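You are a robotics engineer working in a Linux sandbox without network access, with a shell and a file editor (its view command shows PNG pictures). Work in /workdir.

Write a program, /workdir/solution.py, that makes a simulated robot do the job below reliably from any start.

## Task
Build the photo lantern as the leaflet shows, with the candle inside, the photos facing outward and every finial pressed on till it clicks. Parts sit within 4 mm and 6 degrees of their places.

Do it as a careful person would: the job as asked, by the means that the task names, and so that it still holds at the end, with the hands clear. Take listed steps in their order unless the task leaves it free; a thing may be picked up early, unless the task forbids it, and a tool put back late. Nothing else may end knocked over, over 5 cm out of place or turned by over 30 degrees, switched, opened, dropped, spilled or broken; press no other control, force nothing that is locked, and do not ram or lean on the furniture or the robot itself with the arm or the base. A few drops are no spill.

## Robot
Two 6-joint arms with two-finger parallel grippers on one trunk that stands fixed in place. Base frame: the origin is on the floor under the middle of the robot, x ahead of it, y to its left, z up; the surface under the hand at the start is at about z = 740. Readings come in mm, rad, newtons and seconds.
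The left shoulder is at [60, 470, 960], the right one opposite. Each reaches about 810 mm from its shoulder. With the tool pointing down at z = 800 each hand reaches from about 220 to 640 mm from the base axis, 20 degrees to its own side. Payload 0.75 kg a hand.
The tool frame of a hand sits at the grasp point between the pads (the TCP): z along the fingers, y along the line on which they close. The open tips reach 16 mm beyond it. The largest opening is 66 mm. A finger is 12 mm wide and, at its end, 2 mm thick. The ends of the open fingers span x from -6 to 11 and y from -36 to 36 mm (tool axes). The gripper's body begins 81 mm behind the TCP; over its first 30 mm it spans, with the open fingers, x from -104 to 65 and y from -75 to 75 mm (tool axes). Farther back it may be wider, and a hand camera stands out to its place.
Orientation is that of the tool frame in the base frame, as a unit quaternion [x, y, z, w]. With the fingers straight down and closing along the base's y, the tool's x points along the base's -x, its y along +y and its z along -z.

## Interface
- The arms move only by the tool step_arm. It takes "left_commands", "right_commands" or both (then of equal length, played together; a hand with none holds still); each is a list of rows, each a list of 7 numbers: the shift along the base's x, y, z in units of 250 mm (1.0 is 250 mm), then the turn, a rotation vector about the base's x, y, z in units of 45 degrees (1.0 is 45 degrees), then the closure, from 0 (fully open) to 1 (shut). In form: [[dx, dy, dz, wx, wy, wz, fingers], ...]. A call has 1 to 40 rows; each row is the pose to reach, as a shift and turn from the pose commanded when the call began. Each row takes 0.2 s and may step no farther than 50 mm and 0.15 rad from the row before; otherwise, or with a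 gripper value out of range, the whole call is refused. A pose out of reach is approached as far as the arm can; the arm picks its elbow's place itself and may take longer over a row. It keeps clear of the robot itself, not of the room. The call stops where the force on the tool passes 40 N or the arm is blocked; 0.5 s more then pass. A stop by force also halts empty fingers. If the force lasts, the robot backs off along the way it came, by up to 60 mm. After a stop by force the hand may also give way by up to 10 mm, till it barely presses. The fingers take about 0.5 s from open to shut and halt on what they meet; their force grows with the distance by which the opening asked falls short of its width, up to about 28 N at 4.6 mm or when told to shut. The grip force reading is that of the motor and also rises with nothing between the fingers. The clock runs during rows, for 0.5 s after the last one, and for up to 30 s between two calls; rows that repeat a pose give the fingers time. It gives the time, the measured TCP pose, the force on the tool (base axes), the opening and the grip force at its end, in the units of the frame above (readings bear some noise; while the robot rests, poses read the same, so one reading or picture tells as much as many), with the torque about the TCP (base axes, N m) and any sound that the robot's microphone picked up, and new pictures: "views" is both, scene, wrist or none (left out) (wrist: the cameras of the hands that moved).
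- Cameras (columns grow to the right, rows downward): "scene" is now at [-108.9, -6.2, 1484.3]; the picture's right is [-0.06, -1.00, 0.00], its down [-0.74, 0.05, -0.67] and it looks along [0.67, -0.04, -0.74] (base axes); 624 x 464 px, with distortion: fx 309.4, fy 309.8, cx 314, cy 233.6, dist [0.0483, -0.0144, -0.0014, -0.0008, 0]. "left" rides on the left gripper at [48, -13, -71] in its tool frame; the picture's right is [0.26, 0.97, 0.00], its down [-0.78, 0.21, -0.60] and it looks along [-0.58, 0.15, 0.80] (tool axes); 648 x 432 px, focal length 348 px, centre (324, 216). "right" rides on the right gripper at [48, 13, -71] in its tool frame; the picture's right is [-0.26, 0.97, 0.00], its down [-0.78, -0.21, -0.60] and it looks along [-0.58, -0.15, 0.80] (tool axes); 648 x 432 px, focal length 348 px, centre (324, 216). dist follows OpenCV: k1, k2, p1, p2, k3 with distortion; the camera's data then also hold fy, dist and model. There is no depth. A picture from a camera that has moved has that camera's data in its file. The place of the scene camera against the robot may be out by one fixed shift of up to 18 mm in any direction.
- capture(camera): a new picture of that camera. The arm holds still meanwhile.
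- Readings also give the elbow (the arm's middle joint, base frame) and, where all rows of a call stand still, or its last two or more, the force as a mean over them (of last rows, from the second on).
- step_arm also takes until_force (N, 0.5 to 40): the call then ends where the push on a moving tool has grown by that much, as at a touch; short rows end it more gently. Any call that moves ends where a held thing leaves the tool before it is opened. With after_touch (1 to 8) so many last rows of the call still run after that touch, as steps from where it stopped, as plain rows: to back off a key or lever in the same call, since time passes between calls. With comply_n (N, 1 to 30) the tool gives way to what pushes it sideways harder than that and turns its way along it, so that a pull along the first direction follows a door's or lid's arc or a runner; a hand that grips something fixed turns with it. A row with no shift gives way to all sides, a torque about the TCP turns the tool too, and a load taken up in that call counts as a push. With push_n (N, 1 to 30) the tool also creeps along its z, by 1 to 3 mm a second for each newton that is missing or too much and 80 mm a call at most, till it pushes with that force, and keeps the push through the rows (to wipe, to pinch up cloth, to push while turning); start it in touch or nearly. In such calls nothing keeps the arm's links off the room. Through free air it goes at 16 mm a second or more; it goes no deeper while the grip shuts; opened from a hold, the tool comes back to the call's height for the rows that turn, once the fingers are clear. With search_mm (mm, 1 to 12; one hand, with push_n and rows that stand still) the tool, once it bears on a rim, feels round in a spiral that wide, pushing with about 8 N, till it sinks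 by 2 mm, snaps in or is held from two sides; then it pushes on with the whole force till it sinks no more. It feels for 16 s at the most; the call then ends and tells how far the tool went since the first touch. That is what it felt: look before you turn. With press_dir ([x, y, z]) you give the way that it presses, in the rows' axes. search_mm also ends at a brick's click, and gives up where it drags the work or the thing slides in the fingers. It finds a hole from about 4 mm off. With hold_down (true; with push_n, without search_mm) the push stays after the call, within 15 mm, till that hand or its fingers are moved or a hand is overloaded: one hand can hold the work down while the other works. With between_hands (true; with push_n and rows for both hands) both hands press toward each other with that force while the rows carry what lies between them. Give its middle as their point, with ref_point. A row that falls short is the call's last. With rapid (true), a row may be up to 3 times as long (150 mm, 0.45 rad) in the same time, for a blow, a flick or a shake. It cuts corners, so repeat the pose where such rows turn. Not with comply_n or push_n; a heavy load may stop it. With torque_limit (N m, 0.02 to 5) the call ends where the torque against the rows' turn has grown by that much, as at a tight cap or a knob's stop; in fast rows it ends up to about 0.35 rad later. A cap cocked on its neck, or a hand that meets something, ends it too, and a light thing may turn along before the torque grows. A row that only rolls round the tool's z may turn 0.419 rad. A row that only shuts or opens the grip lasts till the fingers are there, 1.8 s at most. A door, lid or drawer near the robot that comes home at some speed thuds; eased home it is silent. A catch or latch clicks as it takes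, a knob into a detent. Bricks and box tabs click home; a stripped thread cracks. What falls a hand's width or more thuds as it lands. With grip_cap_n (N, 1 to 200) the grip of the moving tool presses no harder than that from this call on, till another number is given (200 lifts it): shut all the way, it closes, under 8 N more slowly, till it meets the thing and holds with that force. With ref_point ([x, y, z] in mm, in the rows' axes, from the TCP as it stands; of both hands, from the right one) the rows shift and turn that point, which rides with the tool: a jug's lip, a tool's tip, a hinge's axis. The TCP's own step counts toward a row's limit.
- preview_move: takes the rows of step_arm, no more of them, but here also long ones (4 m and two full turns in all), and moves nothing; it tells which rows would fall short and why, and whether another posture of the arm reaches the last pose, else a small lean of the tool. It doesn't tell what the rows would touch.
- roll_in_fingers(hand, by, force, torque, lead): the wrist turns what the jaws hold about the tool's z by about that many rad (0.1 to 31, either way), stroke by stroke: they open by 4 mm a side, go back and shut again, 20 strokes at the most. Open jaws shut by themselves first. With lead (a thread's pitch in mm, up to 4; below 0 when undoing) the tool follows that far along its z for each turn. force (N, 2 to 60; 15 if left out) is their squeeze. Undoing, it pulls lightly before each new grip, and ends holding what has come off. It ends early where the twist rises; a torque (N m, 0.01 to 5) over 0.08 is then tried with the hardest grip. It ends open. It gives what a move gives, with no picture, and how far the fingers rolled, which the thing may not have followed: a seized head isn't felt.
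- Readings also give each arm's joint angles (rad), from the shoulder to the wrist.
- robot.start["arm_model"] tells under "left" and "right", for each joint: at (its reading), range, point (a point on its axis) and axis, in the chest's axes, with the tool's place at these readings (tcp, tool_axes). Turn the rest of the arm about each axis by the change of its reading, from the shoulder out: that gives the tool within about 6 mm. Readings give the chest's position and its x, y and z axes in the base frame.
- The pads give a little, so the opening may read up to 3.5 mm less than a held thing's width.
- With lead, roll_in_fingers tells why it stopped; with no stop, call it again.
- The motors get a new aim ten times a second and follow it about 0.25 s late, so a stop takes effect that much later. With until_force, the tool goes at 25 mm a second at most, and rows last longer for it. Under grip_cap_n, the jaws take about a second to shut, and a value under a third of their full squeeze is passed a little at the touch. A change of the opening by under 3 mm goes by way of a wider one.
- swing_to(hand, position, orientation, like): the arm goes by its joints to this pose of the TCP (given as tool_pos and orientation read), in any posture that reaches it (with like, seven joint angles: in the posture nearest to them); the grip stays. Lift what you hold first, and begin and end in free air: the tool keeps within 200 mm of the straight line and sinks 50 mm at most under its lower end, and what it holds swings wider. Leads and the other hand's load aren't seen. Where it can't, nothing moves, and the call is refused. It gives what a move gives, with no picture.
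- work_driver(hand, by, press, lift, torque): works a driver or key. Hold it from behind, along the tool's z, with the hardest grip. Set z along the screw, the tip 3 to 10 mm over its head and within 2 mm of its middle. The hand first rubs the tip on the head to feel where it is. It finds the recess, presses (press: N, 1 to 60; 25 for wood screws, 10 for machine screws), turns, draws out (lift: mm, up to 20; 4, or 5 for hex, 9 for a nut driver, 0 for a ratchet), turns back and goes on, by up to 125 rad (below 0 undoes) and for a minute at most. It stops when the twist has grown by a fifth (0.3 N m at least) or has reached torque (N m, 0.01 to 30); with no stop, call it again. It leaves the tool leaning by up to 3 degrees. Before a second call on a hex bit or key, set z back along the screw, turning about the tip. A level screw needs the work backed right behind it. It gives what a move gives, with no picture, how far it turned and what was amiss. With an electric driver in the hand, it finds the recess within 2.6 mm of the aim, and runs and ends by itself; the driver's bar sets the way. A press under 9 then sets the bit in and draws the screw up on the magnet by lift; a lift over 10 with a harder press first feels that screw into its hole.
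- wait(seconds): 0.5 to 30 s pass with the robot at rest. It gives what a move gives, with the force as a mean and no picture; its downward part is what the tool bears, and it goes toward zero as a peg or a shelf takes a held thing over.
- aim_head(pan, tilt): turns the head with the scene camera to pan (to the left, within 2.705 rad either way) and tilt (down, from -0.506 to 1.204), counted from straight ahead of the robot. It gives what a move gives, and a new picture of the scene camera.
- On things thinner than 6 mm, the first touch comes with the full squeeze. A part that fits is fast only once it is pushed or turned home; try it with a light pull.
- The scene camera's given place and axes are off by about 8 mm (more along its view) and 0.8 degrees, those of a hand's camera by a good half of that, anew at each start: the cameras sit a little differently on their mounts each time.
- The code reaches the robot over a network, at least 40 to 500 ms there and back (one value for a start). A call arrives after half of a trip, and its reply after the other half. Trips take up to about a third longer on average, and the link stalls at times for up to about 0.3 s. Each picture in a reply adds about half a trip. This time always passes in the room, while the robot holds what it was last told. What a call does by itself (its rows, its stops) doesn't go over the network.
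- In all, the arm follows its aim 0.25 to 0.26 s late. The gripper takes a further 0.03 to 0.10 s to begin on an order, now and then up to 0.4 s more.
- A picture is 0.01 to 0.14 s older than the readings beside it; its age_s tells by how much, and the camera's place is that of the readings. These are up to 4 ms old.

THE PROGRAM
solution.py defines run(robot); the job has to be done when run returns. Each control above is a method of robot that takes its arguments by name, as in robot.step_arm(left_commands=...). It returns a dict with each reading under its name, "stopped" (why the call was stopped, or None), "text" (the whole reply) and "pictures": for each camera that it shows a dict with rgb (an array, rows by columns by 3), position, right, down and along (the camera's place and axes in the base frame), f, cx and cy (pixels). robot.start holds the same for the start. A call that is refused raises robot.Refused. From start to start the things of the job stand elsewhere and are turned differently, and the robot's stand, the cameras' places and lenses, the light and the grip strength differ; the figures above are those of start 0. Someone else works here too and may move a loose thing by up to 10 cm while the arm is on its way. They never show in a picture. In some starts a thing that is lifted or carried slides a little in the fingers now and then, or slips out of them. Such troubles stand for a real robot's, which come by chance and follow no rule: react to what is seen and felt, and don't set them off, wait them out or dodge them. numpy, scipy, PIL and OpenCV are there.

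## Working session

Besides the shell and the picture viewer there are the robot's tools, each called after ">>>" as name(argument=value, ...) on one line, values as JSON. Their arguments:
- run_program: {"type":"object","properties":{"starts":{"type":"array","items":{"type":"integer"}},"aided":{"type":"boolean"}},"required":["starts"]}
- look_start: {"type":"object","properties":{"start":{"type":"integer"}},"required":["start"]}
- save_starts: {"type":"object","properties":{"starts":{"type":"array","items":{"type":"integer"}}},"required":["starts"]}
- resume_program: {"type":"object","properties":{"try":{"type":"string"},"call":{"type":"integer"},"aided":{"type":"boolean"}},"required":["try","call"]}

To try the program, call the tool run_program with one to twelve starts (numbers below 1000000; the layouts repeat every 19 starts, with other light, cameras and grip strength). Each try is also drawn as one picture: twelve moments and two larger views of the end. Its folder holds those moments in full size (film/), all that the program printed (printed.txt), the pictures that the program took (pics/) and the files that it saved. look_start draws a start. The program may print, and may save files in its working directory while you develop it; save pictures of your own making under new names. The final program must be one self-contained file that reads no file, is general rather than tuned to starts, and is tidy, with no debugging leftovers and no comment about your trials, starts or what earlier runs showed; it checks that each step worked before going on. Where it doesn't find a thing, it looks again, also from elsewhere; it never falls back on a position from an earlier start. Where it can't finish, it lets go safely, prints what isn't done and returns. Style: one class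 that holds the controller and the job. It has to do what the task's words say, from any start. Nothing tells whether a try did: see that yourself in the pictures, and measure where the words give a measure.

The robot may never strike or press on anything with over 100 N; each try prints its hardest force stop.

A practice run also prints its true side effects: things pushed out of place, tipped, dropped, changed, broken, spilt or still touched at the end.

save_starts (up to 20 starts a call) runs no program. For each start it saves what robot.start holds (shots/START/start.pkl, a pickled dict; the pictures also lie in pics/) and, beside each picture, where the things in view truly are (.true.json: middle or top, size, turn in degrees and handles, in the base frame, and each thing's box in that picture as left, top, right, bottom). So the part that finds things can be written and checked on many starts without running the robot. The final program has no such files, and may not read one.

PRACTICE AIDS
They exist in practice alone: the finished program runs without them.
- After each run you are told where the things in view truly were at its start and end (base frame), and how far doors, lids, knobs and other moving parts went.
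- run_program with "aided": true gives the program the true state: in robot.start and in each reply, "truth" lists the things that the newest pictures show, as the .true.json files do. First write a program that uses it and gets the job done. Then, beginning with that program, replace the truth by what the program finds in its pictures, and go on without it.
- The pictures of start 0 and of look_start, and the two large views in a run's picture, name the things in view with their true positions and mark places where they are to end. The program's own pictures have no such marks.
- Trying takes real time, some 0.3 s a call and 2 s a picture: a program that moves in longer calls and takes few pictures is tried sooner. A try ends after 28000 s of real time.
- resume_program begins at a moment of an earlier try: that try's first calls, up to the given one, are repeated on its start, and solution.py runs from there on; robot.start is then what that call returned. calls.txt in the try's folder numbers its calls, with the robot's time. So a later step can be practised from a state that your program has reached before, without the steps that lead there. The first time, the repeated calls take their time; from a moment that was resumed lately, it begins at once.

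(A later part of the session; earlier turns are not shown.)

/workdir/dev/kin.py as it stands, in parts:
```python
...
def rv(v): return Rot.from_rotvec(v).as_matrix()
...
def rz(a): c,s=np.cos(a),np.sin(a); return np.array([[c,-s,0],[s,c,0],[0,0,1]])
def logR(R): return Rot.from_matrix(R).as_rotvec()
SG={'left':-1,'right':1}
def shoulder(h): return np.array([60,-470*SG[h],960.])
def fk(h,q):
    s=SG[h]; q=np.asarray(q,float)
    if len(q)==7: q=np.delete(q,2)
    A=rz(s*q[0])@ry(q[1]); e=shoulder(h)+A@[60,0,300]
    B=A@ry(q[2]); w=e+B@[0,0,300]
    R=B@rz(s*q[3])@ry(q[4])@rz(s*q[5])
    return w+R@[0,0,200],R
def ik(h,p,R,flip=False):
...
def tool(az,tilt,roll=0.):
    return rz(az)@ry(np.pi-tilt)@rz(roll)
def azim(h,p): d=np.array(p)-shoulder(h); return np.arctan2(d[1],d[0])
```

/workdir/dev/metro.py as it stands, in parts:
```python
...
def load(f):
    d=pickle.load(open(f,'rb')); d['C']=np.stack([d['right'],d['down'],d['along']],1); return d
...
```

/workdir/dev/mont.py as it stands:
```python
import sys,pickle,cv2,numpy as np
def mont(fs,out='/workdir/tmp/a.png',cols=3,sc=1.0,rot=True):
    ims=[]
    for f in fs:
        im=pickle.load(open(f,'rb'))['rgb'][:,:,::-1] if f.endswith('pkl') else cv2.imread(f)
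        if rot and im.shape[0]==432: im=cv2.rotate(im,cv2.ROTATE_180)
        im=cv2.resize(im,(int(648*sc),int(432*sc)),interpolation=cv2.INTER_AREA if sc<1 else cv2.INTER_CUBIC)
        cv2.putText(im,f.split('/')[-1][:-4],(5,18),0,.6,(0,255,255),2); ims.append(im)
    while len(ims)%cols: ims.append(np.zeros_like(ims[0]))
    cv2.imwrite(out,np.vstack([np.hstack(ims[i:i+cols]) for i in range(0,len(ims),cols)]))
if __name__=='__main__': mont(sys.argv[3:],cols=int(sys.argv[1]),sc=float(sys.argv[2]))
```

```bash
cd /workdir
cat > dev/x2.py <<'E'
import cv2, pickle, time
from types import SimpleNamespace as NS
np.set_printoptions(linewidth=200,suppress=True,precision=2)
def camC(h):
    sg=1 if h=='left' else -1
    C=np.array([[0.2565*sg,0.9665,0],[-0.7755,0.2057*sg,-0.597],[-0.577,0.153*sg,0.8022]]).T
    u,_,vt=np.linalg.svd(C); return u@vt,np.array([47.8,-12.9*sg,-70.7])
class X:
    def __init__(s,robot):
        s.r=robot; s.now=robot.start; s.log=[]
        s.a={h:NS(cal=np.zeros(15),u=np.zeros(6),play=np.array([4,12,8,4,4,4])*1e-3,grip=0.) for h in SG}
    def q(s,h):
        p=np.array(s.now[h+'_tool_pos'],float); R=Rot.from_quat(s.now[h+'_orientation']).as_matrix()
        return ik(h,p,R,s.now[h+'_joint angles'][5]<0)
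    def true(s,h,q):
        c=s.a[h].cal; p,R=fk(h,q+c[:6]); return p+c[6:9],R
    def pose(s,h): return s.true(h,s.q(h))
    def inv(s,h,p,R):
        c=s.a[h].cal; q=ik(h,np.array(p)-c[6:9],R); return None if q is None else q-c[:6]
    def cam(s,h,pose=None):
        p,R=pose or s.pose(h); C,c=camC(h); k=s.a[h].cal; return p+R@(c+k[12:]),R@rv(k[9:12])@C
    def move(s,h,p,R=None,grip=None,step=40,rstep=.12,hold=0,tag='',comp=1.,quiet=False,**kw):
        a=s.a[h]; q0=s.q(h); p0,R0=s.true(h,q0); p=np.array(p,float)
        if R is None: R=a.R
        a.R=R
        if grip is not None: a.grip=grip
        w=logR(R@R0.T); n=int(max(1,np.ceil(np.linalg.norm(p-p0)/step),np.ceil(np.linalg.norm(w)/rstep)))
        qs=[s.inv(h,p0+(p-p0)*i/n,rv(w*i/n)@R0) for i in range(1,n+1)]
        if any(q is None for q in qs): print('UNREACHABLE',tag,p); return
        pc,Rc=fk(h,q0+a.u); rows=[]; qp=q0; u=a.u.copy()
        for q in qs:
            d=q-qp; u=np.clip(u+d*8*comp,-a.play,a.play); qp=q
            p1,R1=fk(h,q+u); rows.append([float(v) for v in np.r_[(p1-pc)/250,logR(R1@Rc.T)/(np.pi/4),a.grip]])
        rows+=[rows[-1]]*hold
        s.now=s.r.step_arm(**{h+'_commands':rows},**kw)
        q1=s.q(h); raw=q+u-q1
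        s.log.append(dict(h=h,tag=tag,q0=q0,q1=q1,qd=q,u0=a.u.copy(),u=u,state={k:v for k,v in s.now.items() if k not in('pictures','truth')}))
        a.u=np.clip(raw,-a.play,a.play)
        p1,R1=s.true(h,q1)
        for k in s.now:
            if 'reach' in k or 'sound' in k or 'felt' in k or 'search' in k: print('!!',k,s.now[k])
        if not quiet: print(tag,h,p,'err',p1-p,np.degrees(logR(R1@R.T)),'F',s.now[h+'_contact_force'],'op',s.now[h+'_opening'],s.now['stopped'],'t',s.now['clock'])
        return s.now
    def settle(s,h,p,R=None,tol=.4,n=4,**kw):
        for i in range(n):
            if s.move(h,p,R,**kw) is None: return
            if np.linalg.norm(s.pose(h)[0]-p)<tol: break
    def fingers(s,h,g,**kw):
        s.a[h].grip=g; s.now=s.r.step_arm(**{h+'_commands':[[0,0,0,0,0,0,float(g)]]*2},**kw)
        print('grip',h,s.now[h+'_opening'],s.now[h+'_gripper_force'],s.pose(h)[0])
    def snap(s,h,name):
        o=s.r.capture(camera=h); d=dict(o['pictures'][h]); d['state']={k:v for k,v in s.now.items() if k not in('pictures','truth')}; d['truth']=o.get('truth'); d['hand']=h
        if h in SG: d['cam']=s.cam(h); d['poses']={g:s.pose(g) for g in SG}
        pickle.dump(d,open(name+'.pkl','wb')); return d
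    def view(s,h,target,dist,az,tilt,roll=0,px=(324,120)):
        R=tool(az,np.radians(tilt),np.radians(roll)); c,C=s.cam(h,(np.zeros(3),R))
        d=C@np.array([(px[0]-324)/348,(px[1]-216)/348,1]); d/=np.linalg.norm(d)
        return np.array(target)-d*dist-c,R
    def save(s): pickle.dump(s.log,open('log.pkl','wb'))
def cal10(x):
    x.a['left'].cal=np.r_[np.radians([-1.35,.1,.1,3.46,3.86,3.42]),10.4,2.3,1,np.radians([-.15,.53,-.08]),-.1,1.9,3.6]
    x.a['right'].cal=np.r_[np.radians([.98,0,.1,-1.27,.08,-1.22]),3.5,-1,1.3,np.radians([.12,-.23,.02]),6.3,-1.9,-.3]
E
cat > tmp/m4.py <<'E'
import sys; sys.path.insert(0,'/workdir/dev')
from metro import *
exec(open('dev/x2.py').read())
cen=np.array([377,-22,763.5])
for h in ('left','right'):
    D=pickle.load(open(f'tmp/D{h}.pkl','rb')); C0,c0=camC(h)
    def f(x):
        r=[]
        for d in D:
            p,R=fk(h,ik(h,d['p'],d['R'])+x[:6]); p=p+x[6:9]; Cp=R@rv(x[9:12])@C0; cp=p+R@(c0+x[12:15])
            Cm=rz(x[15])@d['Ct']; cm=rz(x[15])@(d['ct']-cen)+cen; E=Cm@Cp.T
            r.append(np.r_[np.degrees(logR(E)),cm+E@(p-cp)-p])
        return np.array(r)
    pr=np.r_[[1/.06]*6,[1/30]*3,[1/.008]*3,[1/4]*3,1/.005]*.3
    s=least_squares(lambda x:np.r_[(f(x)*[3,3,3,1,1,1]).ravel(),x*pr],np.zeros(16),loss='soft_l1'); x=s.x
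    print(h,s.cost,np.degrees(x[:6]),x[6:9],x[12:15],np.degrees(x[15]),f(x).std(0))
    open('dev/x2.py','a').write(f"CAL_{h}={x[:15].round(5).tolist()}\n")
E
python3 tmp/m4.py; cat dev/kin.py dev/x2.py > solution.py; cat >> solution.py <<'E'
def run(robot):
    x=X(robot); t0=time.time()
    x.a['left'].cal=np.array(CAL_left); x.a['right'].cal=np.array(CAL_right)
    L,Rt='left','right'
    x.move(Rt,[330,-400,1000],tool(0,.2))
    P=np.array([578,228,0.]); R=tool(azim(L,P),np.radians(20))
    x.move(L,P+[-40,20,930],R); x.snap(L,'p0')
    x.settle(L,P+[0,0,905],R,tag='pre'); x.snap(L,'p1')
    x.fingers(L,.5)
    x.settle(L,P+[0,0,845],R,tag='at',step=15); x.snap(L,'p2')
    x.fingers(L,1); x.snap(L,'p3')
    x.move(L,P+[0,0,905],R,step=10,tag='lift'); x.snap(L,'p4')
    x.move(L,P+[0,0,990],R,step=30,tag='lift')
    x.settle(L,[400,30,990],tool(azim(L,[400,30,0]),np.radians(20)),tag='show'); x.snap(L,'p5')
    x.move(Rt,*x.view(Rt,[400,30,900],110,1.0,45,px=(324,200))); x.snap(Rt,'p6')
    x.move(Rt,[330,-300,1000],tool(0.3,.2))
    H=np.array([377,-22,763.5])+82*np.array([np.cos(np.radians(72)),np.sin(np.radians(72)),0]); R=tool(azim(L,H),np.radians(20))
    x.settle(L,H+[0,0,99+15],R,tag='over'); x.snap(L,'p7')
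    x.settle(L,H+[0,0,99+3],R,tag='over'); x.snap(L,'p8')
    S=np.array([459,-318,0.]); R=tool(np.radians(1),np.radians(15))
    x.settle(Rt,S+[-20,0,920],R,tag='spre'); x.snap(Rt,'s0')
    x.settle(Rt,S+[2,0,875],R,tag='sat',step=15); x.snap(Rt,'s1')
    x.fingers(Rt,1); x.snap(Rt,'s2')
    x.move(Rt,S+[2,0,930],R,step=10,tag='lift'); x.snap(Rt,'s3')
    x.move(Rt,S+[2,0,1020],R,step=30,tag='lift'); x.snap(Rt,'s4')
    x.save(); print('real',time.time()-t0)
E
```

```text
left 3.210010429902832 [-1.21 -0.11  0.09  3.74  3.79  3.46] [11.38  3.59  0.44] [-0.07  1.81  3.8 ] 0.0027342853248751857 [0.08 0.06 0.07 0.22 0.24 0.17]
right 4.501788350623987 [ 0.79  0.05  0.12 -1.42  0.11 -1.38] [ 3.35 -0.43  1.58] [ 6.55 -2.19 -0.91] -0.007536639473274291 [0.09 0.09 0.12 0.24 0.2  0.28]
```

>>> run_program(starts=[10], aided=true)

```text
start 10: the program crashed; ended at 43 s after 28 calls; force stops 0; side effects: lantern pillar is still touched; picture: runs/006_start10/film.png
truly, at the start (base frame, mm): lantern base middle [377.0, -22.0, 752.0], turned -168.0 degrees; lantern pillar middle [592.0, 315.0, 813.0], turned -100.0 degrees; lantern pillar middle [585.0, 272.0, 813.0], turned -100.0 degrees; lantern pillar middle [578.0, 228.0, 813.0], turned -100.0 degrees; lantern pillar middle [571.0, 185.0, 813.0], turned -100.0 degrees; lantern pillar middle [563.0, 141.0, 813.0], turned -100.0 degrees; lantern pillar middle [556.0, 98.0, 813.0], turned -100.0 degrees; battery candle middle [401.0, -218.0, 774.0], turned -114.0 degrees; lantern top middle [388.0, 232.0, 753.0], turned -113.0 degrees; blue photo slide middle [456.0, -408.0, 809.0], turned -89.0 degrees; orange photo slide middle [459.0, -318.0, 809.0], turned -89.0 degrees; green photo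 slide middle [532.0, -497.0, 809.0], turned -89.0 degrees; blue photo slide middle [534.0, -317.0, 809.0], turned -89.0 degrees; orange photo slide middle [457.0, -498.0, 809.0], turned -89.0 degrees; green photo slide middle [535.0, -407.0, 809.0], turned -89.0 degrees; gold finial middle [354.0, -376.0, 752.0], turned 144.0 degrees
truly, at the end (base frame, mm): lantern base middle [377.0, -22.0, 752.0], turned -168.0 degrees; lantern pillar middle [592.0, 315.0, 813.0], turned -99.0 degrees; lantern pillar middle [585.0, 272.0, 813.0], turned -99.0 degrees; lantern pillar middle [395.0, 30.0, 957.0], turned -127.0 degrees; lantern pillar middle [570.0, 185.0, 813.0], turned -99.0 degrees; lantern pillar middle [563.0, 141.0, 813.0], turned -99.0 degrees; lantern pillar middle [556.0, 98.0, 813.0], turned -99.0 degrees; battery candle middle [401.0, -218.0, 774.0], turned -114.0 degrees; lantern top middle [388.0, 232.0, 753.0], turned -113.0 degrees; blue photo slide middle [456.0, -408.0, 809.0], turned -89.0 degrees; orange photo slide middle [459.0, -318.0, 809.0], turned -89.0 degrees; green photo slide middle [532.0, -497.0, 809.0], turned -89.0 degrees; blue photo slide middle [534.0, -317.0, 809.0], turned -89.0 degrees; orange photo slide middle [457.0, -498.0, 809.0], turned -89.0 degrees; green photo slide middle [535.0, -407.0, 809.0], turned -89.0 degrees; gold finial middle [354.0, -376.0, 752.0], turned 144.0 degrees
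err [ 0.86 -1.47 -0.87] [-0.3   0.04  0.1 ] F [11.5, -5.0, -2.1] op 66.1 None t 9.9
pre left [578. 228. 905.] err [-0.51 -0.1  -0.04] [-0.01  0.23  0.05] F [12.1, -5.1, -2.8] op 66.1 None t 11.2
grip left 33.1 0.0 [576.81 229.23 905.24]
at left [578. 228. 845.] err [-1.39 -0.42  2.05] [-0.8  -0.26  0.4 ] F [0.4, -0.7, 3.1] op 33.1 None t 15.9
at left [578. 228. 845.] err [-3.18  0.97 -4.4 ] [-0.02  0.73 -0.09] F [-9.8, 5.7, 1.3] op 33.1 None t 17.1
at left [578. 228. 845.] err [ 0.06  0.43 -0.29] [ 0.37  0.02 -0.6 ] F [-3.5, 2.3, -3.3] op 33.1 None t 18.4
at left [578. 228. 845.] err [-0.5   0.06 -2.08] [ 0.09  0.11 -0.05] F [11.5, -5.0, -3.1] op 33.1 None t 19.6
grip left 10.7 32.9 [577.1  228.18 842.91]
lift left [578. 228. 905.] err [ 1.2  -1.72 -2.19] [-0.08  0.36 -0.1 ] F [1.8, -1.0, -6.0] op 10.7 None t 25.4
lift left [578. 228. 990.] err [ 4.96 -1.62  5.28] [-0.23 -0.48  0.18] F [-0.5, -0.7, -4.0] op 10.7 None t 28.0
show left [400.  30. 990.] err [-0.59 -2.37  7.06] [-0.41 -0.58 -0.21] F [-0.9, 1.2, 0.4] op 10.7 None t 30.6
show left [400.  30. 990.] err [1.67 0.02 3.54] [-0.34 -0.1  -0.22] F [-2.0, 2.0, 0.6] op 10.7 None t 31.9
show left [400.  30. 990.] err [ 1.78  1.01 -0.84] [ 0.19 -0.12 -0.22] F [1.0, -1.6, 2.6] op 10.7 None t 33.2
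show left [400.  30. 990.] err [-1.63 -1.02 -2.04] [0.04 0.16 0.42] F [7.1, -10.6, 1.5] op 10.7 None t 34.5
 right [386.06  18.13 909.79] err [ 12.79 -13.31  -5.92] [ 0.31  1.32 -2.33] F [-7.4, -16.1, 3.0] op 66.0 None t 38.5
 right [ 330. -300. 1000.] err [-13.37  15.77   8.06] [ 0.76 -0.75  2.94] F [5.2, 5.1, 1.6] op 66.0 None t 42.2
Traceback (most recent call last):
  File "solution.py", line 117, in run
    x.settle(L,H+[0,0,99+15],R,tag='over'); x.snap(L,'p7')
    ~~~~~~~~^^^^^^^^^^^^^^^^^^^^^^^^^^^^^^
  File "solution.py", line 81, in settle
    if s.move(h,p,R,**kw) is None: return
       ~~~~~~^^^^^^^^^^^^
  File "solution.py", line 70, in move
    s.now=s.r.step_arm(**{h+'_commands':rows},**kw)
          ~~~~~~~~~~~~^^^^^^^^^^^^^^^^^^^^^^^^^^^^^
Refused: row 2 steps farther than a row can; nothing moved
```

```bash
cd /workdir; head -12 runs/006_start10/printed.txt; R=runs/006_start10; python3 dev/mont.py 3 1 $R/p{1,2,3,4,5,6}.pkl
```

```text
 right [ 330. -400. 1000.] err [1.6  0.36 5.6 ] [ 0.02 -0.75  0.3 ] F [5.5, 2.7, 2.1] op 66.0 None t 1.8
 left [538. 248. 930.] err [-2.27  3.24 -4.1 ] [-1.01  1.84 -0.17] F [-7.2, 3.8, 0.5] op 66.1 None t 4.9
pre left [578. 228. 905.] err [-1.11  1.91 -5.05] [ 0.42  0.21 -0.31] F [-8.7, 5.8, 0.9] op 66.1 None t 7.3
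pre left [578. 228. 905.] err [ 1.29  0.26 -0.3 ] [ 0.2   0.04 -0.05] F [-0.8, 1.6, -3.9] op 66.1 None t 8.7
pre left [578. 228. 905.] err [ 0.86 -1.47 -0.87] [-0.3   0.04  0.1 ] F [11.5, -5.0, -2.1] op 66.1 None t 9.9
pre left [578. 228. 905.] err [-0.51 -0.1  -0.04] [-0.01  0.23  0.05] F [12.1, -5.1, -2.8] op 66.1 None t 11.2
grip left 33.1 0.0 [576.81 229.23 905.24]
at left [578. 228. 845.] err [-1.39 -0.42  2.05] [-0.8  -0.26  0.4 ] F [0.4, -0.7, 3.1] op 33.1 None t 15.9
at left [578. 228. 845.] err [-3.18  0.97 -4.4 ] [-0.02  0.73 -0.09] F [-9.8, 5.7, 1.3] op 33.1 None t 17.1
at left [578. 228. 845.] err [ 0.06  0.43 -0.29] [ 0.37  0.02 -0.6 ] F [-3.5, 2.3, -3.3] op 33.1 None t 18.4
at left [578. 228. 845.] err [-0.5   0.06 -2.08] [ 0.09  0.11 -0.05] F [11.5, -5.0, -3.1] op 33.1 None t 19.6
grip left 10.7 32.9 [577.1  228.18 842.91]
```

View /workdir/tmp/a.png

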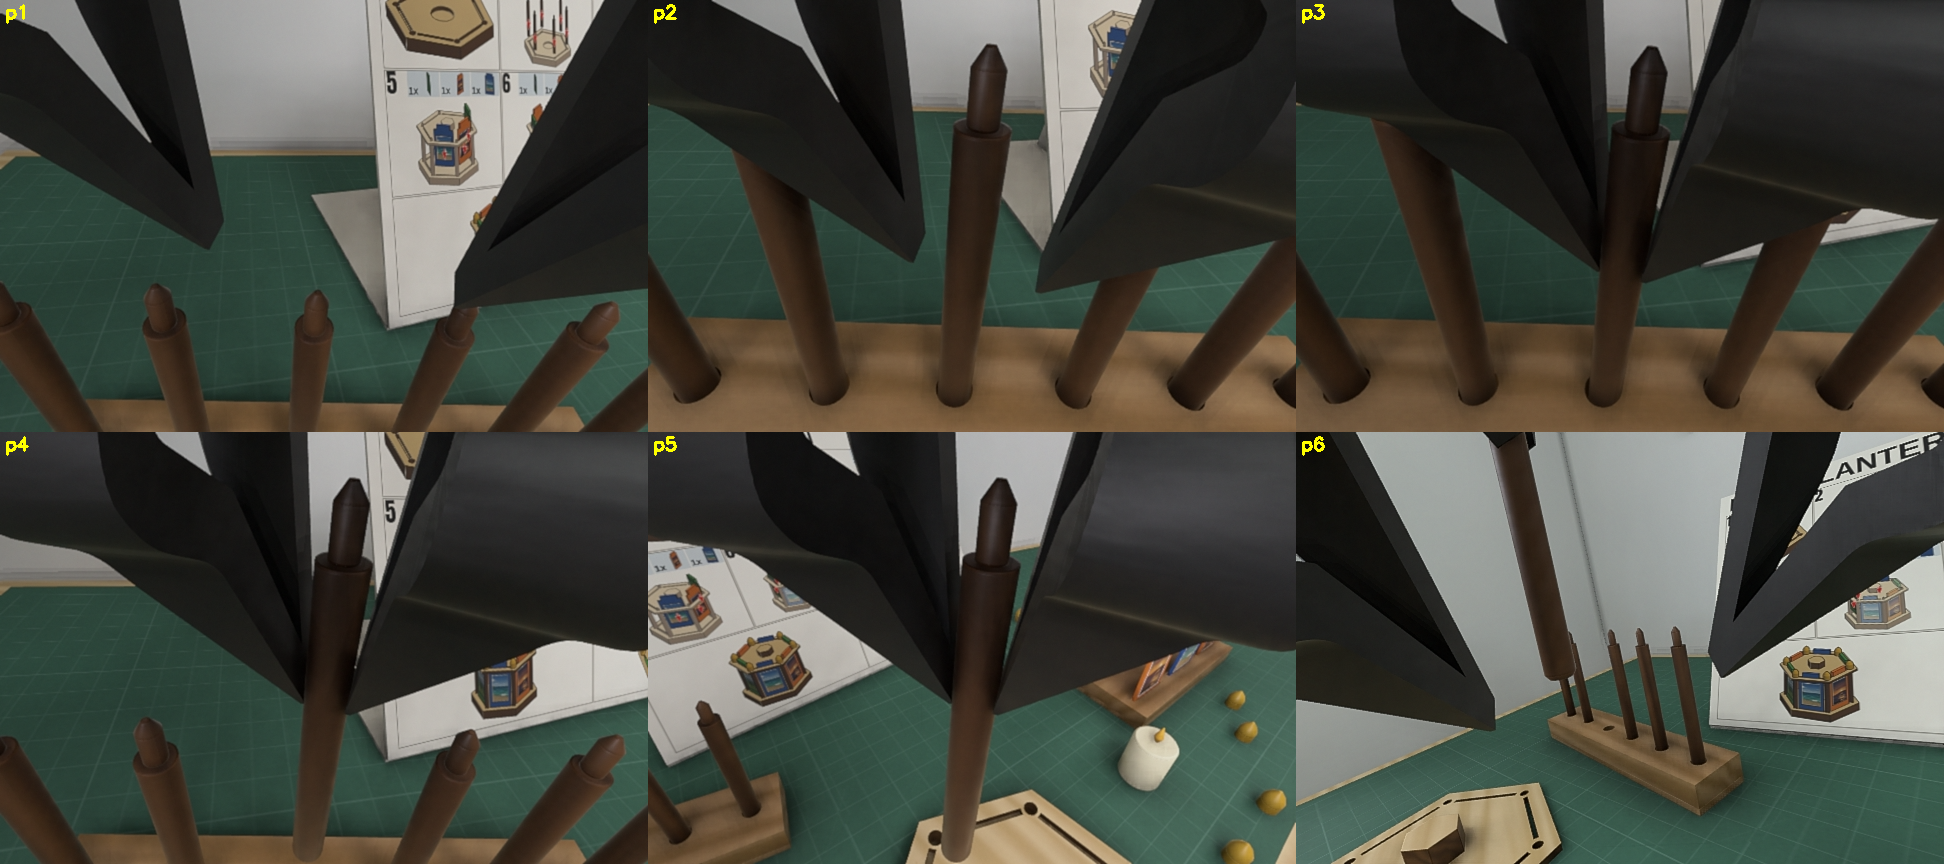

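```bash
cd /workdir; cat dev/kin.py dev/x2.py > solution.py; cat >> solution.py <<'E'
def run(robot):
    x=X(robot); t0=time.time(); rng=np.random.default_rng(1); log=[]
    for pose in ([480,150,880,20],[380,130,990,15]):
        for h in SG:
            p=np.array([pose[0],-pose[1]*SG[h],pose[2]],float); p[1]-=60*SG[h]
            x.move(h,p,tool(azim(h,p),np.radians(pose[3])),grip=1)
        Q={h:x.q(h)+x.a[h].u for h in SG}; Q0={h:Q[h].copy() for h in SG}
        seq=[(40,0),(2,0),(2,0),(1,0),(1,0),(0,4),(0,9),(-4,0),(-4,0),(-4,0),(-4,0),(-4,0),(-4,0),(-4,0),(-4,0),(-4,0),(-30,0),(0,0),(0,4),(-1,0),(-1,0),(-1,0),(30,0),(0,2),(-30,2),(30,2)]
        for d,hold in seq:
            rows={}
            for h in SG:
                q=Q[h]+d*1e-3*np.array([1,1,-1,1,1,1]); p0,R0=fk(h,Q[h]); p1,R1=fk(h,q); Q[h]=q
                n=2 if abs(d)>10 else 1
                r=np.r_[(p1-p0)/250,logR(R1@R0.T)/(np.pi/4)]
                rows[h+'_commands']=[[float(v) for v in r*(i+1)/n]+[1] for i in range(n)]+[[float(v) for v in r]+[1]]*hold
            x.now=robot.step_arm(**rows)
            log.append(dict(d=d,hold=hold,Q={h:Q[h].copy() for h in SG},state={k:v for k,v in x.now.items() if k not in('pictures','truth')}))
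    pickle.dump(log,open('id.pkl','wb')); print('real',time.time()-t0)
E
sed -i 's/step=40,rstep=.12/step=32,rstep=.10/' solution.py dev/x2.py
```

```text
(no output)
```

>>> run_program(starts=[10,3,5], aided=true)

```text
start 10: the program ran to its end; ended at 89 s after 56 calls; force stops 0; side effects: none; picture: runs/007_start10/film.png
truly, at the start (base frame, mm): lantern base middle [377.0, -22.0, 752.0], turned -168.0 degrees; lantern pillar middle [592.0, 315.0, 813.0], turned -100.0 degrees; lantern pillar middle [585.0, 272.0, 813.0], turned -100.0 degrees; lantern pillar middle [578.0, 228.0, 813.0], turned -100.0 degrees; lantern pillar middle [571.0, 185.0, 813.0], turned -100.0 degrees; lantern pillar middle [563.0, 141.0, 813.0], turned -100.0 degrees; lantern pillar middle [556.0, 98.0, 813.0], turned -100.0 degrees; battery candle middle [401.0, -218.0, 774.0], turned -114.0 degrees; lantern top middle [388.0, 232.0, 753.0], turned -113.0 degrees; blue photo slide middle [456.0, -408.0, 809.0], turned -89.0 degrees; orange photo slide middle [459.0, -318.0, 809.0], turned -89.0 degrees; green photo slide middle [532.0, -497.0, 809.0], turned -89.0 degrees; blue photo slide middle [534.0, -317.0, 809.0], turned -89.0 degrees; orange photo slide middle [457.0, -498.0, 809.0], turned -89.0 degrees; green photo slide middle [535.0, -407.0, 809.0], turned -89.0 degrees; gold finial middle [354.0, -376.0, 752.0], turned 144.0 degrees
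truly, at the end (base frame, mm): lantern base middle [377.0, -22.0, 752.0], turned -168.0 degrees; lantern pillar middle [592.0, 315.0, 813.0], turned -100.0 degrees; lantern pillar middle [585.0, 272.0, 813.0], turned -100.0 degrees; lantern pillar middle [578.0, 228.0, 813.0], turned -100.0 degrees; lantern pillar middle [571.0, 185.0, 813.0], turned -100.0 degrees; lantern pillar middle [563.0, 141.0, 813.0], turned -100.0 degrees; lantern pillar middle [556.0, 98.0, 813.0], turned -100.0 degrees; battery candle middle [401.0, -218.0, 774.0], turned -114.0 degrees; lantern top middle [388.0, 232.0, 753.0], turned -113.0 degrees; blue photo slide middle [456.0, -408.0, 809.0], turned -89.0 degrees; orange photo slide middle [459.0, -318.0, 809.0], turned -89.0 degrees; green photo slide middle [532.0, -497.0, 809.0], turned -89.0 degrees; blue photo slide middle [534.0, -317.0, 809.0], turned -89.0 degrees; orange photo slide middle [457.0, -498.0, 809.0], turned -89.0 degrees; green photo slide middle [535.0, -407.0, 809.0], turned -89.0 degrees; gold finial middle [354.0, -376.0, 752.0], turned 144.0 degrees
 left [480. 210. 880.] err [-3.7  4.  -2.2] [-0.39  1.81  0.02] F [0.2, -1.4, 3.0] op 0.1 None t 2.8
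 right [ 480. -210.  880.] err [-2.4 -1.4 -3.3] [ 0.58  0.56 -0.42] F [2.2, 1.2, 4.3] op 0.0 None t 5.2
 left [380. 190. 990.] err [ 4.8 -2.4  5.5] [-0.71 -0.44  0.26] F [1.0, -0.9, -5.5] op 0.1 None t 47.2
 right [ 380. -190.  990.] err [3.4 1.9 2.7] [ 0.44 -0.42 -0.17] F [-0.7, -1.1, -5.0] op 0.0 None t 49.3
real 77.05879378318787

start 3: the program ran to its end; ended at 71 s after 56 calls; force stops 0; side effects: none; picture: runs/007_start3/film.png
truly, at the start (base frame, mm): lantern base middle [442.0, -51.0, 752.0], turned -2.0 degrees; lantern pillar middle [567.0, 303.0, 813.0], turned -90.0 degrees; lantern pillar middle [567.0, 259.0, 813.0], turned -90.0 degrees; lantern pillar middle [567.0, 215.0, 813.0], turned -90.0 degrees; lantern pillar middle [567.0, 171.0, 813.0], turned -90.0 degrees; lantern pillar middle [567.0, 127.0, 813.0], turned -90.0 degrees; lantern pillar middle [567.0, 83.0, 813.0], turned -90.0 degrees; battery candle middle [368.0, 95.0, 774.0], turned -29.0 degrees; lantern top middle [362.0, 345.0, 753.0], turned 147.0 degrees; blue photo slide middle [391.0, -299.0, 809.0], turned -99.0 degrees; orange photo slide middle [409.0, -211.0, 809.0], turned -99.0 degrees; green photo slide middle [451.0, -400.0, 809.0], turned -99.0 degrees; blue photo slide middle [483.0, -223.0, 809.0], turned -99.0 degrees; orange photo slide middle [377.0, -388.0, 809.0], turned -99.0 degrees; green photo slide middle [469.0, -312.0, 809.0], turned -99.0 degrees; gold finial middle [512.0, 153.0, 752.0], turned 98.0 degrees
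truly, at the end (base frame, mm): lantern base middle [442.0, -51.0, 752.0], turned -2.0 degrees; lantern pillar middle [567.0, 303.0, 813.0], turned -90.0 degrees; lantern pillar middle [567.0, 259.0, 813.0], turned -90.0 degrees; lantern pillar middle [567.0, 215.0, 813.0], turned -90.0 degrees; lantern pillar middle [567.0, 171.0, 813.0], turned -90.0 degrees; lantern pillar middle [567.0, 127.0, 813.0], turned -90.0 degrees; lantern pillar middle [567.0, 83.0, 813.0], turned -90.0 degrees; battery candle middle [368.0, 95.0, 774.0], turned -29.0 degrees; lantern top middle [362.0, 345.0, 753.0], turned 147.0 degrees; blue photo slide middle [391.0, -299.0, 809.0], turned -99.0 degrees; orange photo slide middle [410.0, -211.0, 809.0], turned -99.0 degrees; green photo slide middle [451.0, -400.0, 809.0], turned -99.0 degrees; blue photo slide middle [485.0, -223.0, 809.0], turned -99.0 degrees; orange photo slide middle [377.0, -388.0, 809.0], turned -99.0 degrees; green photo slide middle [469.0, -312.0, 809.0], turned -99.0 degrees; gold finial middle [512.0, 153.0, 752.0], turned 98.0 degrees
 left [480. 210. 880.] err [-4.   5.2 -8.2] [ 0.93  0.46 -0.05] F [-8.1, 6.1, 0.6] op 0.0 None t 4.1
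 right [ 480. -210.  880.] err [-3.7 -1.6 -5.9] [ 0.35  1.2  -0.17] F [0.5, 2.4, 2.9] op 0.1 None t 6.2
 left [380. 190. 990.] err [ 1.9 -1.6 -0.8] [-0.35  0.17  0.28] F [-0.6, 0.3, -5.4] op 0.0 None t 38.6
 right [ 380. -190.  990.] err [-0.4  2.   3.7] [ 0.33  0.15 -0.03] F [0.3, -0.2, -5.4] op 0.1 None t 40.4
real 69.32659888267517

start 5: the program ran to its end; ended at 64 s after 56 calls; force stops 0; side effects: none; picture: runs/007_start5/film.png
truly, at the start (base frame, mm): lantern base middle [513.0, 171.0, 752.0], turned 177.0 degrees; lantern pillar middle [590.0, 537.0, 813.0], turned -89.0 degrees; lantern pillar middle [590.0, 493.0, 813.0], turned -89.0 degrees; lantern pillar middle [591.0, 449.0, 813.0], turned -89.0 degrees; lantern pillar middle [592.0, 405.0, 813.0], turned -89.0 degrees; lantern pillar middle [592.0, 361.0, 813.0], turned -89.0 degrees; lantern pillar middle [593.0, 317.0, 813.0], turned -89.0 degrees; battery candle middle [685.0, 292.0, 774.0], turned -97.0 degrees; lantern top middle [442.0, 547.0, 753.0], turned 100.0 degrees; blue photo slide middle [507.0, -137.0, 809.0], turned -97.0 degrees; orange photo slide middle [522.0, -48.0, 809.0], turned -97.0 degrees; green photo slide middle [570.0, -235.0, 809.0], turned -97.0 degrees; blue photo slide middle [596.0, -57.0, 809.0], turned -97.0 degrees; orange photo slide middle [495.0, -226.0, 809.0], turned -97.0 degrees; green photo slide middle [585.0, -147.0, 809.0], turned -97.0 degrees; gold finial middle [654.0, -218.0, 752.0], turned 29.0 degrees
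truly, at the end (base frame, mm): lantern base middle [513.0, 171.0, 752.0], turned 177.0 degrees; lantern pillar middle [590.0, 537.0, 813.0], turned -89.0 degrees; lantern pillar middle [590.0, 493.0, 813.0], turned -89.0 degrees; lantern pillar middle [591.0, 449.0, 813.0], turned -89.0 degrees; lantern pillar middle [592.0, 405.0, 813.0], turned -89.0 degrees; lantern pillar middle [592.0, 361.0, 813.0], turned -89.0 degrees; lantern pillar middle [593.0, 317.0, 813.0], turned -89.0 degrees; battery candle middle [685.0, 292.0, 774.0], turned -97.0 degrees; lantern top middle [442.0, 547.0, 753.0], turned 100.0 degrees; blue photo slide middle [507.0, -137.0, 809.0], turned -97.0 degrees; orange photo slide middle [522.0, -48.0, 809.0], turned -97.0 degrees; green photo slide middle [570.0, -235.0, 809.0], turned -97.0 degrees; blue photo slide middle [596.0, -57.0, 809.0], turned -97.0 degrees; orange photo slide middle [495.0, -226.0, 809.0], turned -97.0 degrees; green photo slide middle [585.0, -147.0, 809.0], turned -97.0 degrees; gold finial middle [654.0, -218.0, 752.0], turned 29.0 degrees
 left [480. 210. 880.] err [-3.8  3.7 -3.8] [-0.54  1.23 -0.12] F [1.7, -0.9, 3.4] op 0.0 None t 2.2
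 right [ 480. -210.  880.] err [-4.5 -3.  -5.7] [-0.74  0.14  0.19] F [-7.2, -4.8, 0.6] op 0.0 None t 6.0
 left [380. 190. 990.] err [-0.1 -0.8  0.9] [-0.14  0.47  0.43] F [1.0, 0.3, -4.9] op 0.0 None t 35.2
 right [ 380. -190.  990.] err [1.8 2.3 2. ] [ 0.27  0.15 -0.55] F [1.2, 0.0, -5.4] op 0.0 None t 36.9
real 62.00895714759827
```

```bash
cd /workdir; ls runs; tail -qn1 runs/00[789]*/printed.txt
```

```text
002_start1
003_start0
004_start10
005_start10
006_start10
007_start10
007_start3
007_start5
real 77.05879378318787
real 69.32659888267517
real 62.00895714759827
```

```bash
cd /workdir; cat > tmp/m5.py <<'E'
import sys; sys.path.insert(0,'/workdir/dev')
from metro import *
np.set_printoptions(linewidth=220,suppress=True,precision=1)
res=[]
for s,h in ((10,'left'),(5,'left'),(5,'right')):
    L=pickle.load(open(f'runs/007_start{s}/id.pkl','rb'))
    print(s,h)
    out=[]
    for e in L:
        st=e['state']; p=np.array(st[h+'_tool_pos']); q=ik(h,p,Rot.from_quat(st[h+'_orientation']).as_matrix()); qj=np.delete(st[h+'_joint angles'],2)
        el=np.array(st[h+'_elbow'])-shoulder(h); q1=SG[h]*np.arctan2(el[1],el[0]); q2=np.arctan2(np.hypot(el[0],el[1]),el[2])-np.arctan2(60,300)
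        res.append(np.r_[(q-qj)*1e3,(q1-qj[0])*1e3,(q2-qj[1])*1e3,np.linalg.norm(el)])
        out.append(f"{e['d']:4d} h{e['hold']} "+' '.join(f'{v:6.1f}' for v in (e['Q'][h]-q)*1e3*[1,1,-1,1,1,1]))
    if s==5 and h=='left': out=out[:26]; out=out+out
    for a,b in zip(out[:26],out[26:]): print(a,' | ',b[8:])
    r=np.array(res[-52:]); print(r[:26].mean(0),r[:26].std(0),r[26:].mean(0),r[26:].std(0))
E
python3 tmp/m5.py
```

```text
10 left
  40 h0    7.5   12.6   10.3    4.0    0.4    4.7  |     4.4    5.8   -9.5    0.1   -3.6    4.2
   2 h0    9.1   12.9   10.0    6.5    1.9    4.0  |     3.2    4.2   -9.2   -0.4   -2.6    1.2
   2 h0    7.4   14.1   10.8    5.2    5.0    0.4  |     4.0    3.0   -9.9    0.3   -3.7    2.4
   1 h0    7.6   14.9   11.4    6.5    5.9    0.5  |     4.4    3.4  -10.0    1.4   -3.2    2.8
   1 h0    8.5   14.3   12.2   -3.9    0.4    4.0  |     3.6    3.0  -11.5    2.1   -5.1    2.0
   0 h4    6.2   12.2    7.9    3.2   -0.9   -1.0  |     3.9    3.9   -9.9    0.8   -1.7    2.8
   0 h9    6.2   12.4    8.4    1.2    1.8    0.5  |     3.4    3.3  -11.0    1.0   -2.2    2.2
  -4 h0    2.1    7.2    2.7    4.0   -0.1   -6.0  |    -1.2   -1.8  -16.9   -1.7   -9.6   -2.9
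  -4 h0   -2.1    3.7    0.5    3.8    0.7  -10.0  |    -4.4   -4.8  -19.4   -6.3   -4.2   -7.6
  -4 h0   -2.4   -0.5   -2.2    0.8   -4.6  -13.3  |    -5.2   -9.2  -22.9   -3.7   -6.2   -8.6
  -4 h0   -3.3   -2.8   -0.0    1.3    0.2   -7.9  |    -3.7  -12.7  -23.4   -6.4   -6.3   -7.4
  -4 h0   -0.1   -6.5   -2.3   -3.3   -3.3   -2.3  |    -2.7  -15.9  -23.2   -4.9   -7.5   -8.1
  -4 h0   -1.0  -10.5   -6.5   -0.8   -9.5   -3.5  |    -6.4  -15.3  -20.4   -0.1   -4.2  -10.0
  -4 h0    2.3  -13.8   -6.1   -6.8   -6.1    1.8  |    -4.2  -18.8  -24.3   -3.6   -9.3  -10.0
  -4 h0   -0.7   -8.7   -0.1   -6.9    2.2   -3.3  |    -4.2  -17.6  -24.4   -4.2  -10.0  -11.1
  -4 h0   -0.4  -10.7   -4.0   -3.2   -3.4   -8.1  |    -3.8  -17.1  -22.7   -6.0   -7.9   -4.3
 -30 h0    0.6  -10.5   -4.3   -3.5   -3.7   -5.9  |    -5.1  -14.1  -19.0   -4.7   -3.7  -15.0
   0 h0    0.5   -9.1   -2.0   -2.8   -0.8   -6.5  |    -4.7  -14.4  -19.4   -5.2   -3.9  -12.6
   0 h4    0.9   -8.7   -1.6   -3.0   -0.9   -6.0  |    -4.3  -14.0  -18.9   -5.3   -3.7  -12.1
  -1 h0    0.1   -9.1   -2.2   -4.6   -2.1   -4.4  |    -4.7  -14.4  -19.5   -7.0   -4.7   -9.7
  -1 h0   -0.7   -9.8   -3.1   -5.7   -3.3   -5.1  |    -0.9  -14.1  -18.8   -8.8   -3.4   -5.6
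  -1 h0    2.2  -10.0   -4.0   -5.8   -5.2   -2.2  |    -1.7  -14.8  -19.8   -9.9   -4.7   -6.3
  30 h0    6.5   15.4   10.9    2.5   -1.9    4.4  |     2.5    5.6   -6.8    2.9    0.6    0.6
   0 h2    5.5   11.9    8.1    5.1   -3.6    1.7  |     2.3    4.8   -7.6   -0.5   -2.3   -0.4
 -30 h2    2.3  -11.3   -4.4   -9.4   -4.0    2.1  |    -2.9  -16.6  -23.2   -5.5   -5.8   -2.7
  30 h2    6.5   13.7    9.6    5.2   -0.4    6.5  |     1.2    2.0  -11.6   -1.2   -5.4    0.7
[ -0.1  -2.3   2.6  -0.2  -1.1   1.    0.4  -1.6 306.3] [0.5 0.7 1.1 1.4 1.5 1.3 6.7 5.9 1.1] [  0.2  -1.9   1.8  -0.4  -0.5   1.4   1.9  -1.6 306.2] [ 0.9  0.7  1.1  0.9  1.2  1.3 13.1  3.7  1.4]
5 left
  40 h0   10.1   12.7   22.2   -2.0   -0.7   15.3  |    10.1   12.7   22.2   -2.0   -0.7   15.3
   2 h0    8.9   13.7   24.5    1.9    2.7   10.5  |     8.9   13.7   24.5    1.9    2.7   10.5
   2 h0   10.3    7.8   15.3    0.9   -3.5    5.2  |    10.3    7.8   15.3    0.9   -3.5    5.2
   1 h0    8.0    8.8   16.4    3.3   -2.3    2.0  |     8.0    8.8   16.4    3.3   -2.3    2.0
   1 h0    9.3   10.0   17.8    1.3   -0.4    5.3  |     9.3   10.0   17.8    1.3   -0.4    5.3
   0 h4    9.1    9.6   16.8    1.4   -1.1    4.9  |     9.1    9.6   16.8    1.4   -1.1    4.9
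   0 h9    8.2    8.3   15.3    1.8   -1.2    3.8  |     8.2    8.3   15.3    1.8   -1.2    3.8
  -4 h0    4.2    3.9   10.7   -2.2   -5.4   -0.3  |     4.2    3.9   10.7   -2.2   -5.4   -0.3
  -4 h0    0.2    0.4    6.6    1.5  -10.0   -0.9  |     0.2    0.4    6.6    1.5  -10.0   -0.9
  -4 h0   -1.4   -3.1    4.6   -1.3   -7.0   -3.0  |    -1.4   -3.1    4.6   -1.3   -7.0   -3.0
  -4 h0    0.8   -7.2    2.7   -8.1   -9.1    1.1  |     0.8   -7.2    2.7   -8.1   -9.1    1.1
  -4 h0   -0.2  -10.7    7.5   -1.9   -3.3   -1.6  |    -0.2  -10.7    7.5   -1.9   -3.3   -1.6
  -4 h0   -2.3  -14.5    4.2    4.0   -9.2   -6.3  |    -2.3  -14.5    4.2    4.0   -9.2   -6.3
  -4 h0    0.3  -15.7    3.9    0.1   -4.6   -3.1  |     0.3  -15.7    3.9    0.1   -4.6   -3.1
  -4 h0   -1.9  -15.9   -1.2    4.0  -11.5   -2.3  |    -1.9  -15.9   -1.2    4.0  -11.5   -2.3
  -4 h0   -2.8  -15.2    1.6    1.2   -7.7   -5.6  |    -2.8  -15.2    1.6    1.2   -7.7   -5.6
 -30 h0    0.1  -13.2    7.0   -5.6   -1.3    4.6  |     0.1  -13.2    7.0   -5.6   -1.3    4.6
   0 h0    0.2  -12.4    8.9   -3.3   -0.3    5.6  |     0.2  -12.4    8.9   -3.3   -0.3    5.6
   0 h4    0.2  -10.9    9.4   -3.3   -1.3    5.5  |     0.2  -10.9    9.4   -3.3   -1.3    5.5
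  -1 h0   -0.4  -12.5    7.3   -1.4   -3.3    3.0  |    -0.4  -12.5    7.3   -1.4   -3.3    3.0
  -1 h0   -0.2  -13.2    6.9   -6.6   -3.7    8.1  |    -0.2  -13.2    6.9   -6.6   -3.7    8.1
  -1 h0    1.7  -13.1    7.3   -9.1   -4.4   10.9  |     1.7  -13.1    7.3   -9.1   -4.4   10.9
  30 h0    6.3   10.3   17.3    7.0   -4.9    4.5  |     6.3   10.3   17.3    7.0   -4.9    4.5
   0 h2    5.1   10.3   15.8    8.1   -6.3    0.6  |     5.1   10.3   15.8    8.1   -6.3    0.6
 -30 h2    3.8  -13.9    2.0   -9.2  -10.9    6.6  |     3.8  -13.9    2.0   -9.2  -10.9    6.6
  30 h2    6.7    8.9   19.7    6.0   -1.0    8.2  |     6.7    8.9   19.7    6.0   -1.0    8.2
[  0.1  -2.2   2.5  -0.2  -1.2   0.9   1.2  -0.9 305.8] [0.6 0.6 1.  1.5 1.4 1.7 8.7 4.1 1.5] [ -0.2  -1.7   1.6   0.4  -0.1   0.4  -6.2  -3.4 306.1] [ 0.9  0.8  1.   0.9  1.3  1.1 13.4  4.5  1.3]
5 right
  40 h0    0.1    9.0   -0.4   15.1    1.4  -14.7  |    -0.9   10.0   -4.9   10.4   -0.6   -5.9
   2 h0    1.8   11.0    3.1   11.6    4.2  -13.8  |     0.1    8.1   -7.9   11.4   -3.4   -7.3
   2 h0    0.9    7.8   -0.6   18.6    0.7  -18.1  |     2.0    6.6  -10.0    7.0   -5.7   -5.3
   1 h0    1.3    7.0   -2.9   11.6    0.1  -16.9  |     2.4    7.2   -8.8    8.1   -4.1   -4.8
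   1 h0    1.9    7.7   -2.5   12.7    0.9  -16.4  |     3.1    7.9   -9.2    9.0   -4.4   -2.2
   0 h4    1.7    7.3   -3.5   12.9    0.2  -16.7  |     3.9    6.1  -11.1    5.9   -5.4   -0.4
   0 h9    0.9    6.3   -5.3   13.2   -0.5  -17.8  |     3.6    5.3  -12.8    6.0   -6.3   -0.9
  -4 h0   -2.8    2.2   -8.7    5.7   -3.1  -16.7  |    -2.3    1.5  -16.6    4.5  -11.1   -7.6
  -4 h0   -6.3   -2.4  -14.0    9.0   -3.3  -20.3  |    -6.4   -2.1  -19.8    0.1  -10.0  -10.7
  -4 h0   -4.8   -5.3  -15.0    6.7   -4.2  -21.9  |    -8.3   -5.5  -22.7    0.2  -13.5  -12.1
  -4 h0   -8.0   -9.1  -15.7   15.5   -4.6  -21.1  |    -4.2  -10.4  -26.0    0.4  -12.3   -7.3
  -4 h0   -8.1  -13.5  -19.7   12.5   -8.9  -21.8  |    -7.4  -14.0  -25.7    1.1  -12.2  -11.9
  -4 h0   -8.1  -18.1  -22.2   12.8  -10.0  -22.1  |    -5.7  -15.3  -27.6   -2.9  -13.1   -9.5
  -4 h0   -5.7  -19.7  -19.6    3.5   -7.4  -14.3  |    -7.1  -11.7  -21.2   -3.7   -5.3   -9.9
  -4 h0   -9.0  -19.2  -17.8    9.5   -4.3  -15.9  |    -9.9  -15.4  -24.7    3.3   -9.0  -12.0
  -4 h0   -6.2  -18.3  -21.6    8.8   -7.8  -19.1  |    -7.6  -15.7  -25.0    2.4   -8.4  -12.6
 -30 h0   -6.3  -13.6  -13.5    4.9   -2.4  -15.9  |    -5.2  -11.4  -20.4   -2.7   -3.1   -8.7
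   0 h0   -5.4  -13.5  -13.3    3.9   -2.4  -12.4  |    -5.6  -11.6  -20.8   -0.4   -4.0   -9.9
   0 h4   -5.0  -13.0  -12.9    3.7   -2.5  -11.8  |    -5.4  -10.9  -20.0   -0.5   -3.8   -9.7
  -1 h0   -6.1  -13.8  -13.5    2.8   -3.3  -13.0  |    -6.0  -12.5  -21.4   -1.6   -4.6  -10.3
  -1 h0   -6.6  -13.9  -13.5    1.5   -4.2  -13.4  |    -6.8  -13.3  -22.1   -2.7   -5.6  -11.1
  -1 h0   -5.7  -15.7  -15.1    2.5   -5.5  -13.7  |    -7.0  -13.7  -23.1   -3.9   -7.1  -11.2
  30 h0   -1.0    8.4   -0.1   13.9    0.6  -11.7  |    -0.2    7.9  -11.3   10.4   -6.4  -12.1
   0 h2   -1.4    5.8   -3.6    7.5   -3.1  -12.4  |    -0.4    7.4  -12.6   10.5   -7.3  -12.4
 -30 h2   -5.9  -18.0  -19.6    3.0   -7.6  -16.2  |    -7.4   -9.5  -23.6   -2.1  -12.4   -9.5
  30 h2    1.9   11.5    5.4   11.3    7.3   -7.1  |     2.6   10.3   -7.0   -0.4   -5.4   -5.6
[  0.1  -2.1   1.9   0.4  -0.4   0.5   5.9  -3.1 306.3] [0.9 0.6 1.  1.7 0.8 1.8 7.7 3.9 1.6] [  0.3  -2.4   1.7  -0.2  -0.4   1.3  -3.   -3.5 306. ] [ 0.8  0.6  1.1  1.5  0.9  1.4 10.8  5.2  2.1]
```

```bash
cd /workdir
sed -i 's/u=np.clip(u+d\*8\*comp,-a.play,a.play)/u=np.clip(u+d*4*comp,-a.play,a.play)/; s/\[4,12,8,4,4,4\]/[3.5,10,6.5,3,2.5,3]/' dev/x2.py
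cat dev/kin.py dev/x2.py > solution.py; cat >> solution.py <<'E'
def run(robot):
    x=X(robot); t0=time.time()
    x.a['left'].cal=np.array(CAL_left); x.a['right'].cal=np.array(CAL_right)
    L,Rt='left','right'
    def txt(o): print('   >>',[l for l in o['text'].split('\n') if not l.startswith(('left_','right_','chest','head','clock'))])
    x.move(Rt,[330,-400,1000],tool(0,.2))
    for P,ang in (([578,228,0.],12),([585,272,0.],72)):
        P=np.array(P); R=tool(azim(L,P),np.radians(20))
        x.settle(L,P+[0,0,905],R,tag='pre',grip=.55,tol=1,n=3)
        x.settle(L,P+[0,0,845],R,tag='at',step=15,tol=1,n=2)
        x.fingers(L,1); zg=x.pose(L)[0][2]-746
        x.move(L,P+[0,0,890],R,step=10,tag='lift')
        x.move(L,P+[0,0,990],R,step=30,tag='lift')
        H=np.array([377,-22,763.5])+82*np.array([np.cos(np.radians(ang)),np.sin(np.radians(ang)),0]); R=tool(azim(L,H),np.radians(20))
        x.move(L,H+[0,0,230],R)
        x.move(L,H+[0,0,zg+15],R,tag='over')
        x.settle(L,H+[0,0,zg+5],R,tag='over',tol=.8); x.snap(L,f'a{ang}')
        o=x.now=robot.step_arm(left_commands=[[0,0,0,0,0,0,1]]*5,push_n=15,search_mm=6,press_dir=[0,0,-1]); txt(o)
        print(x.pose(L)[0]-H-[0,0,zg],o['left_contact_force'],o['clock']); x.snap(L,f'b{ang}')
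        x.fingers(L,.6); x.snap(L,f'c{ang}')
        x.move(L,x.pose(L)[0]+[0,0,100],step=20)
    x.move(L,[330,400,1000],tool(0,.2))
    S=np.array([459,-318,0.]); R=tool(np.radians(1),np.radians(15))
    x.settle(Rt,S+[-20,0,920],R,tag='spre',n=1); x.snap(Rt,'s0')
    x.settle(Rt,S+[2,0,872],R,tag='sat',step=15,tol=1); x.snap(Rt,'s1')
    x.fingers(Rt,1); x.snap(Rt,'s2')
    x.move(Rt,S+[2,0,930],R,step=10,tag='lift'); x.snap(Rt,'s3')
    x.move(Rt,S+[2,0,1020],R,step=30,tag='lift')
    x.move(Rt,[430,-100,1040],tool(1.2,np.radians(15)),step=30,tag='lift'); x.snap(Rt,'s4')
    x.move(L,*x.view(L,[430,-100,960],170,-0.9,35,px=(324,200))); x.snap(L,'s5')
    x.move(Rt,[430,-100,1040],tool(0.6,np.radians(15)),step=30,tag='lift'); x.snap(L,'s6')
    x.save(); print('real',time.time()-t0)
E
```

```text
(no output)
```

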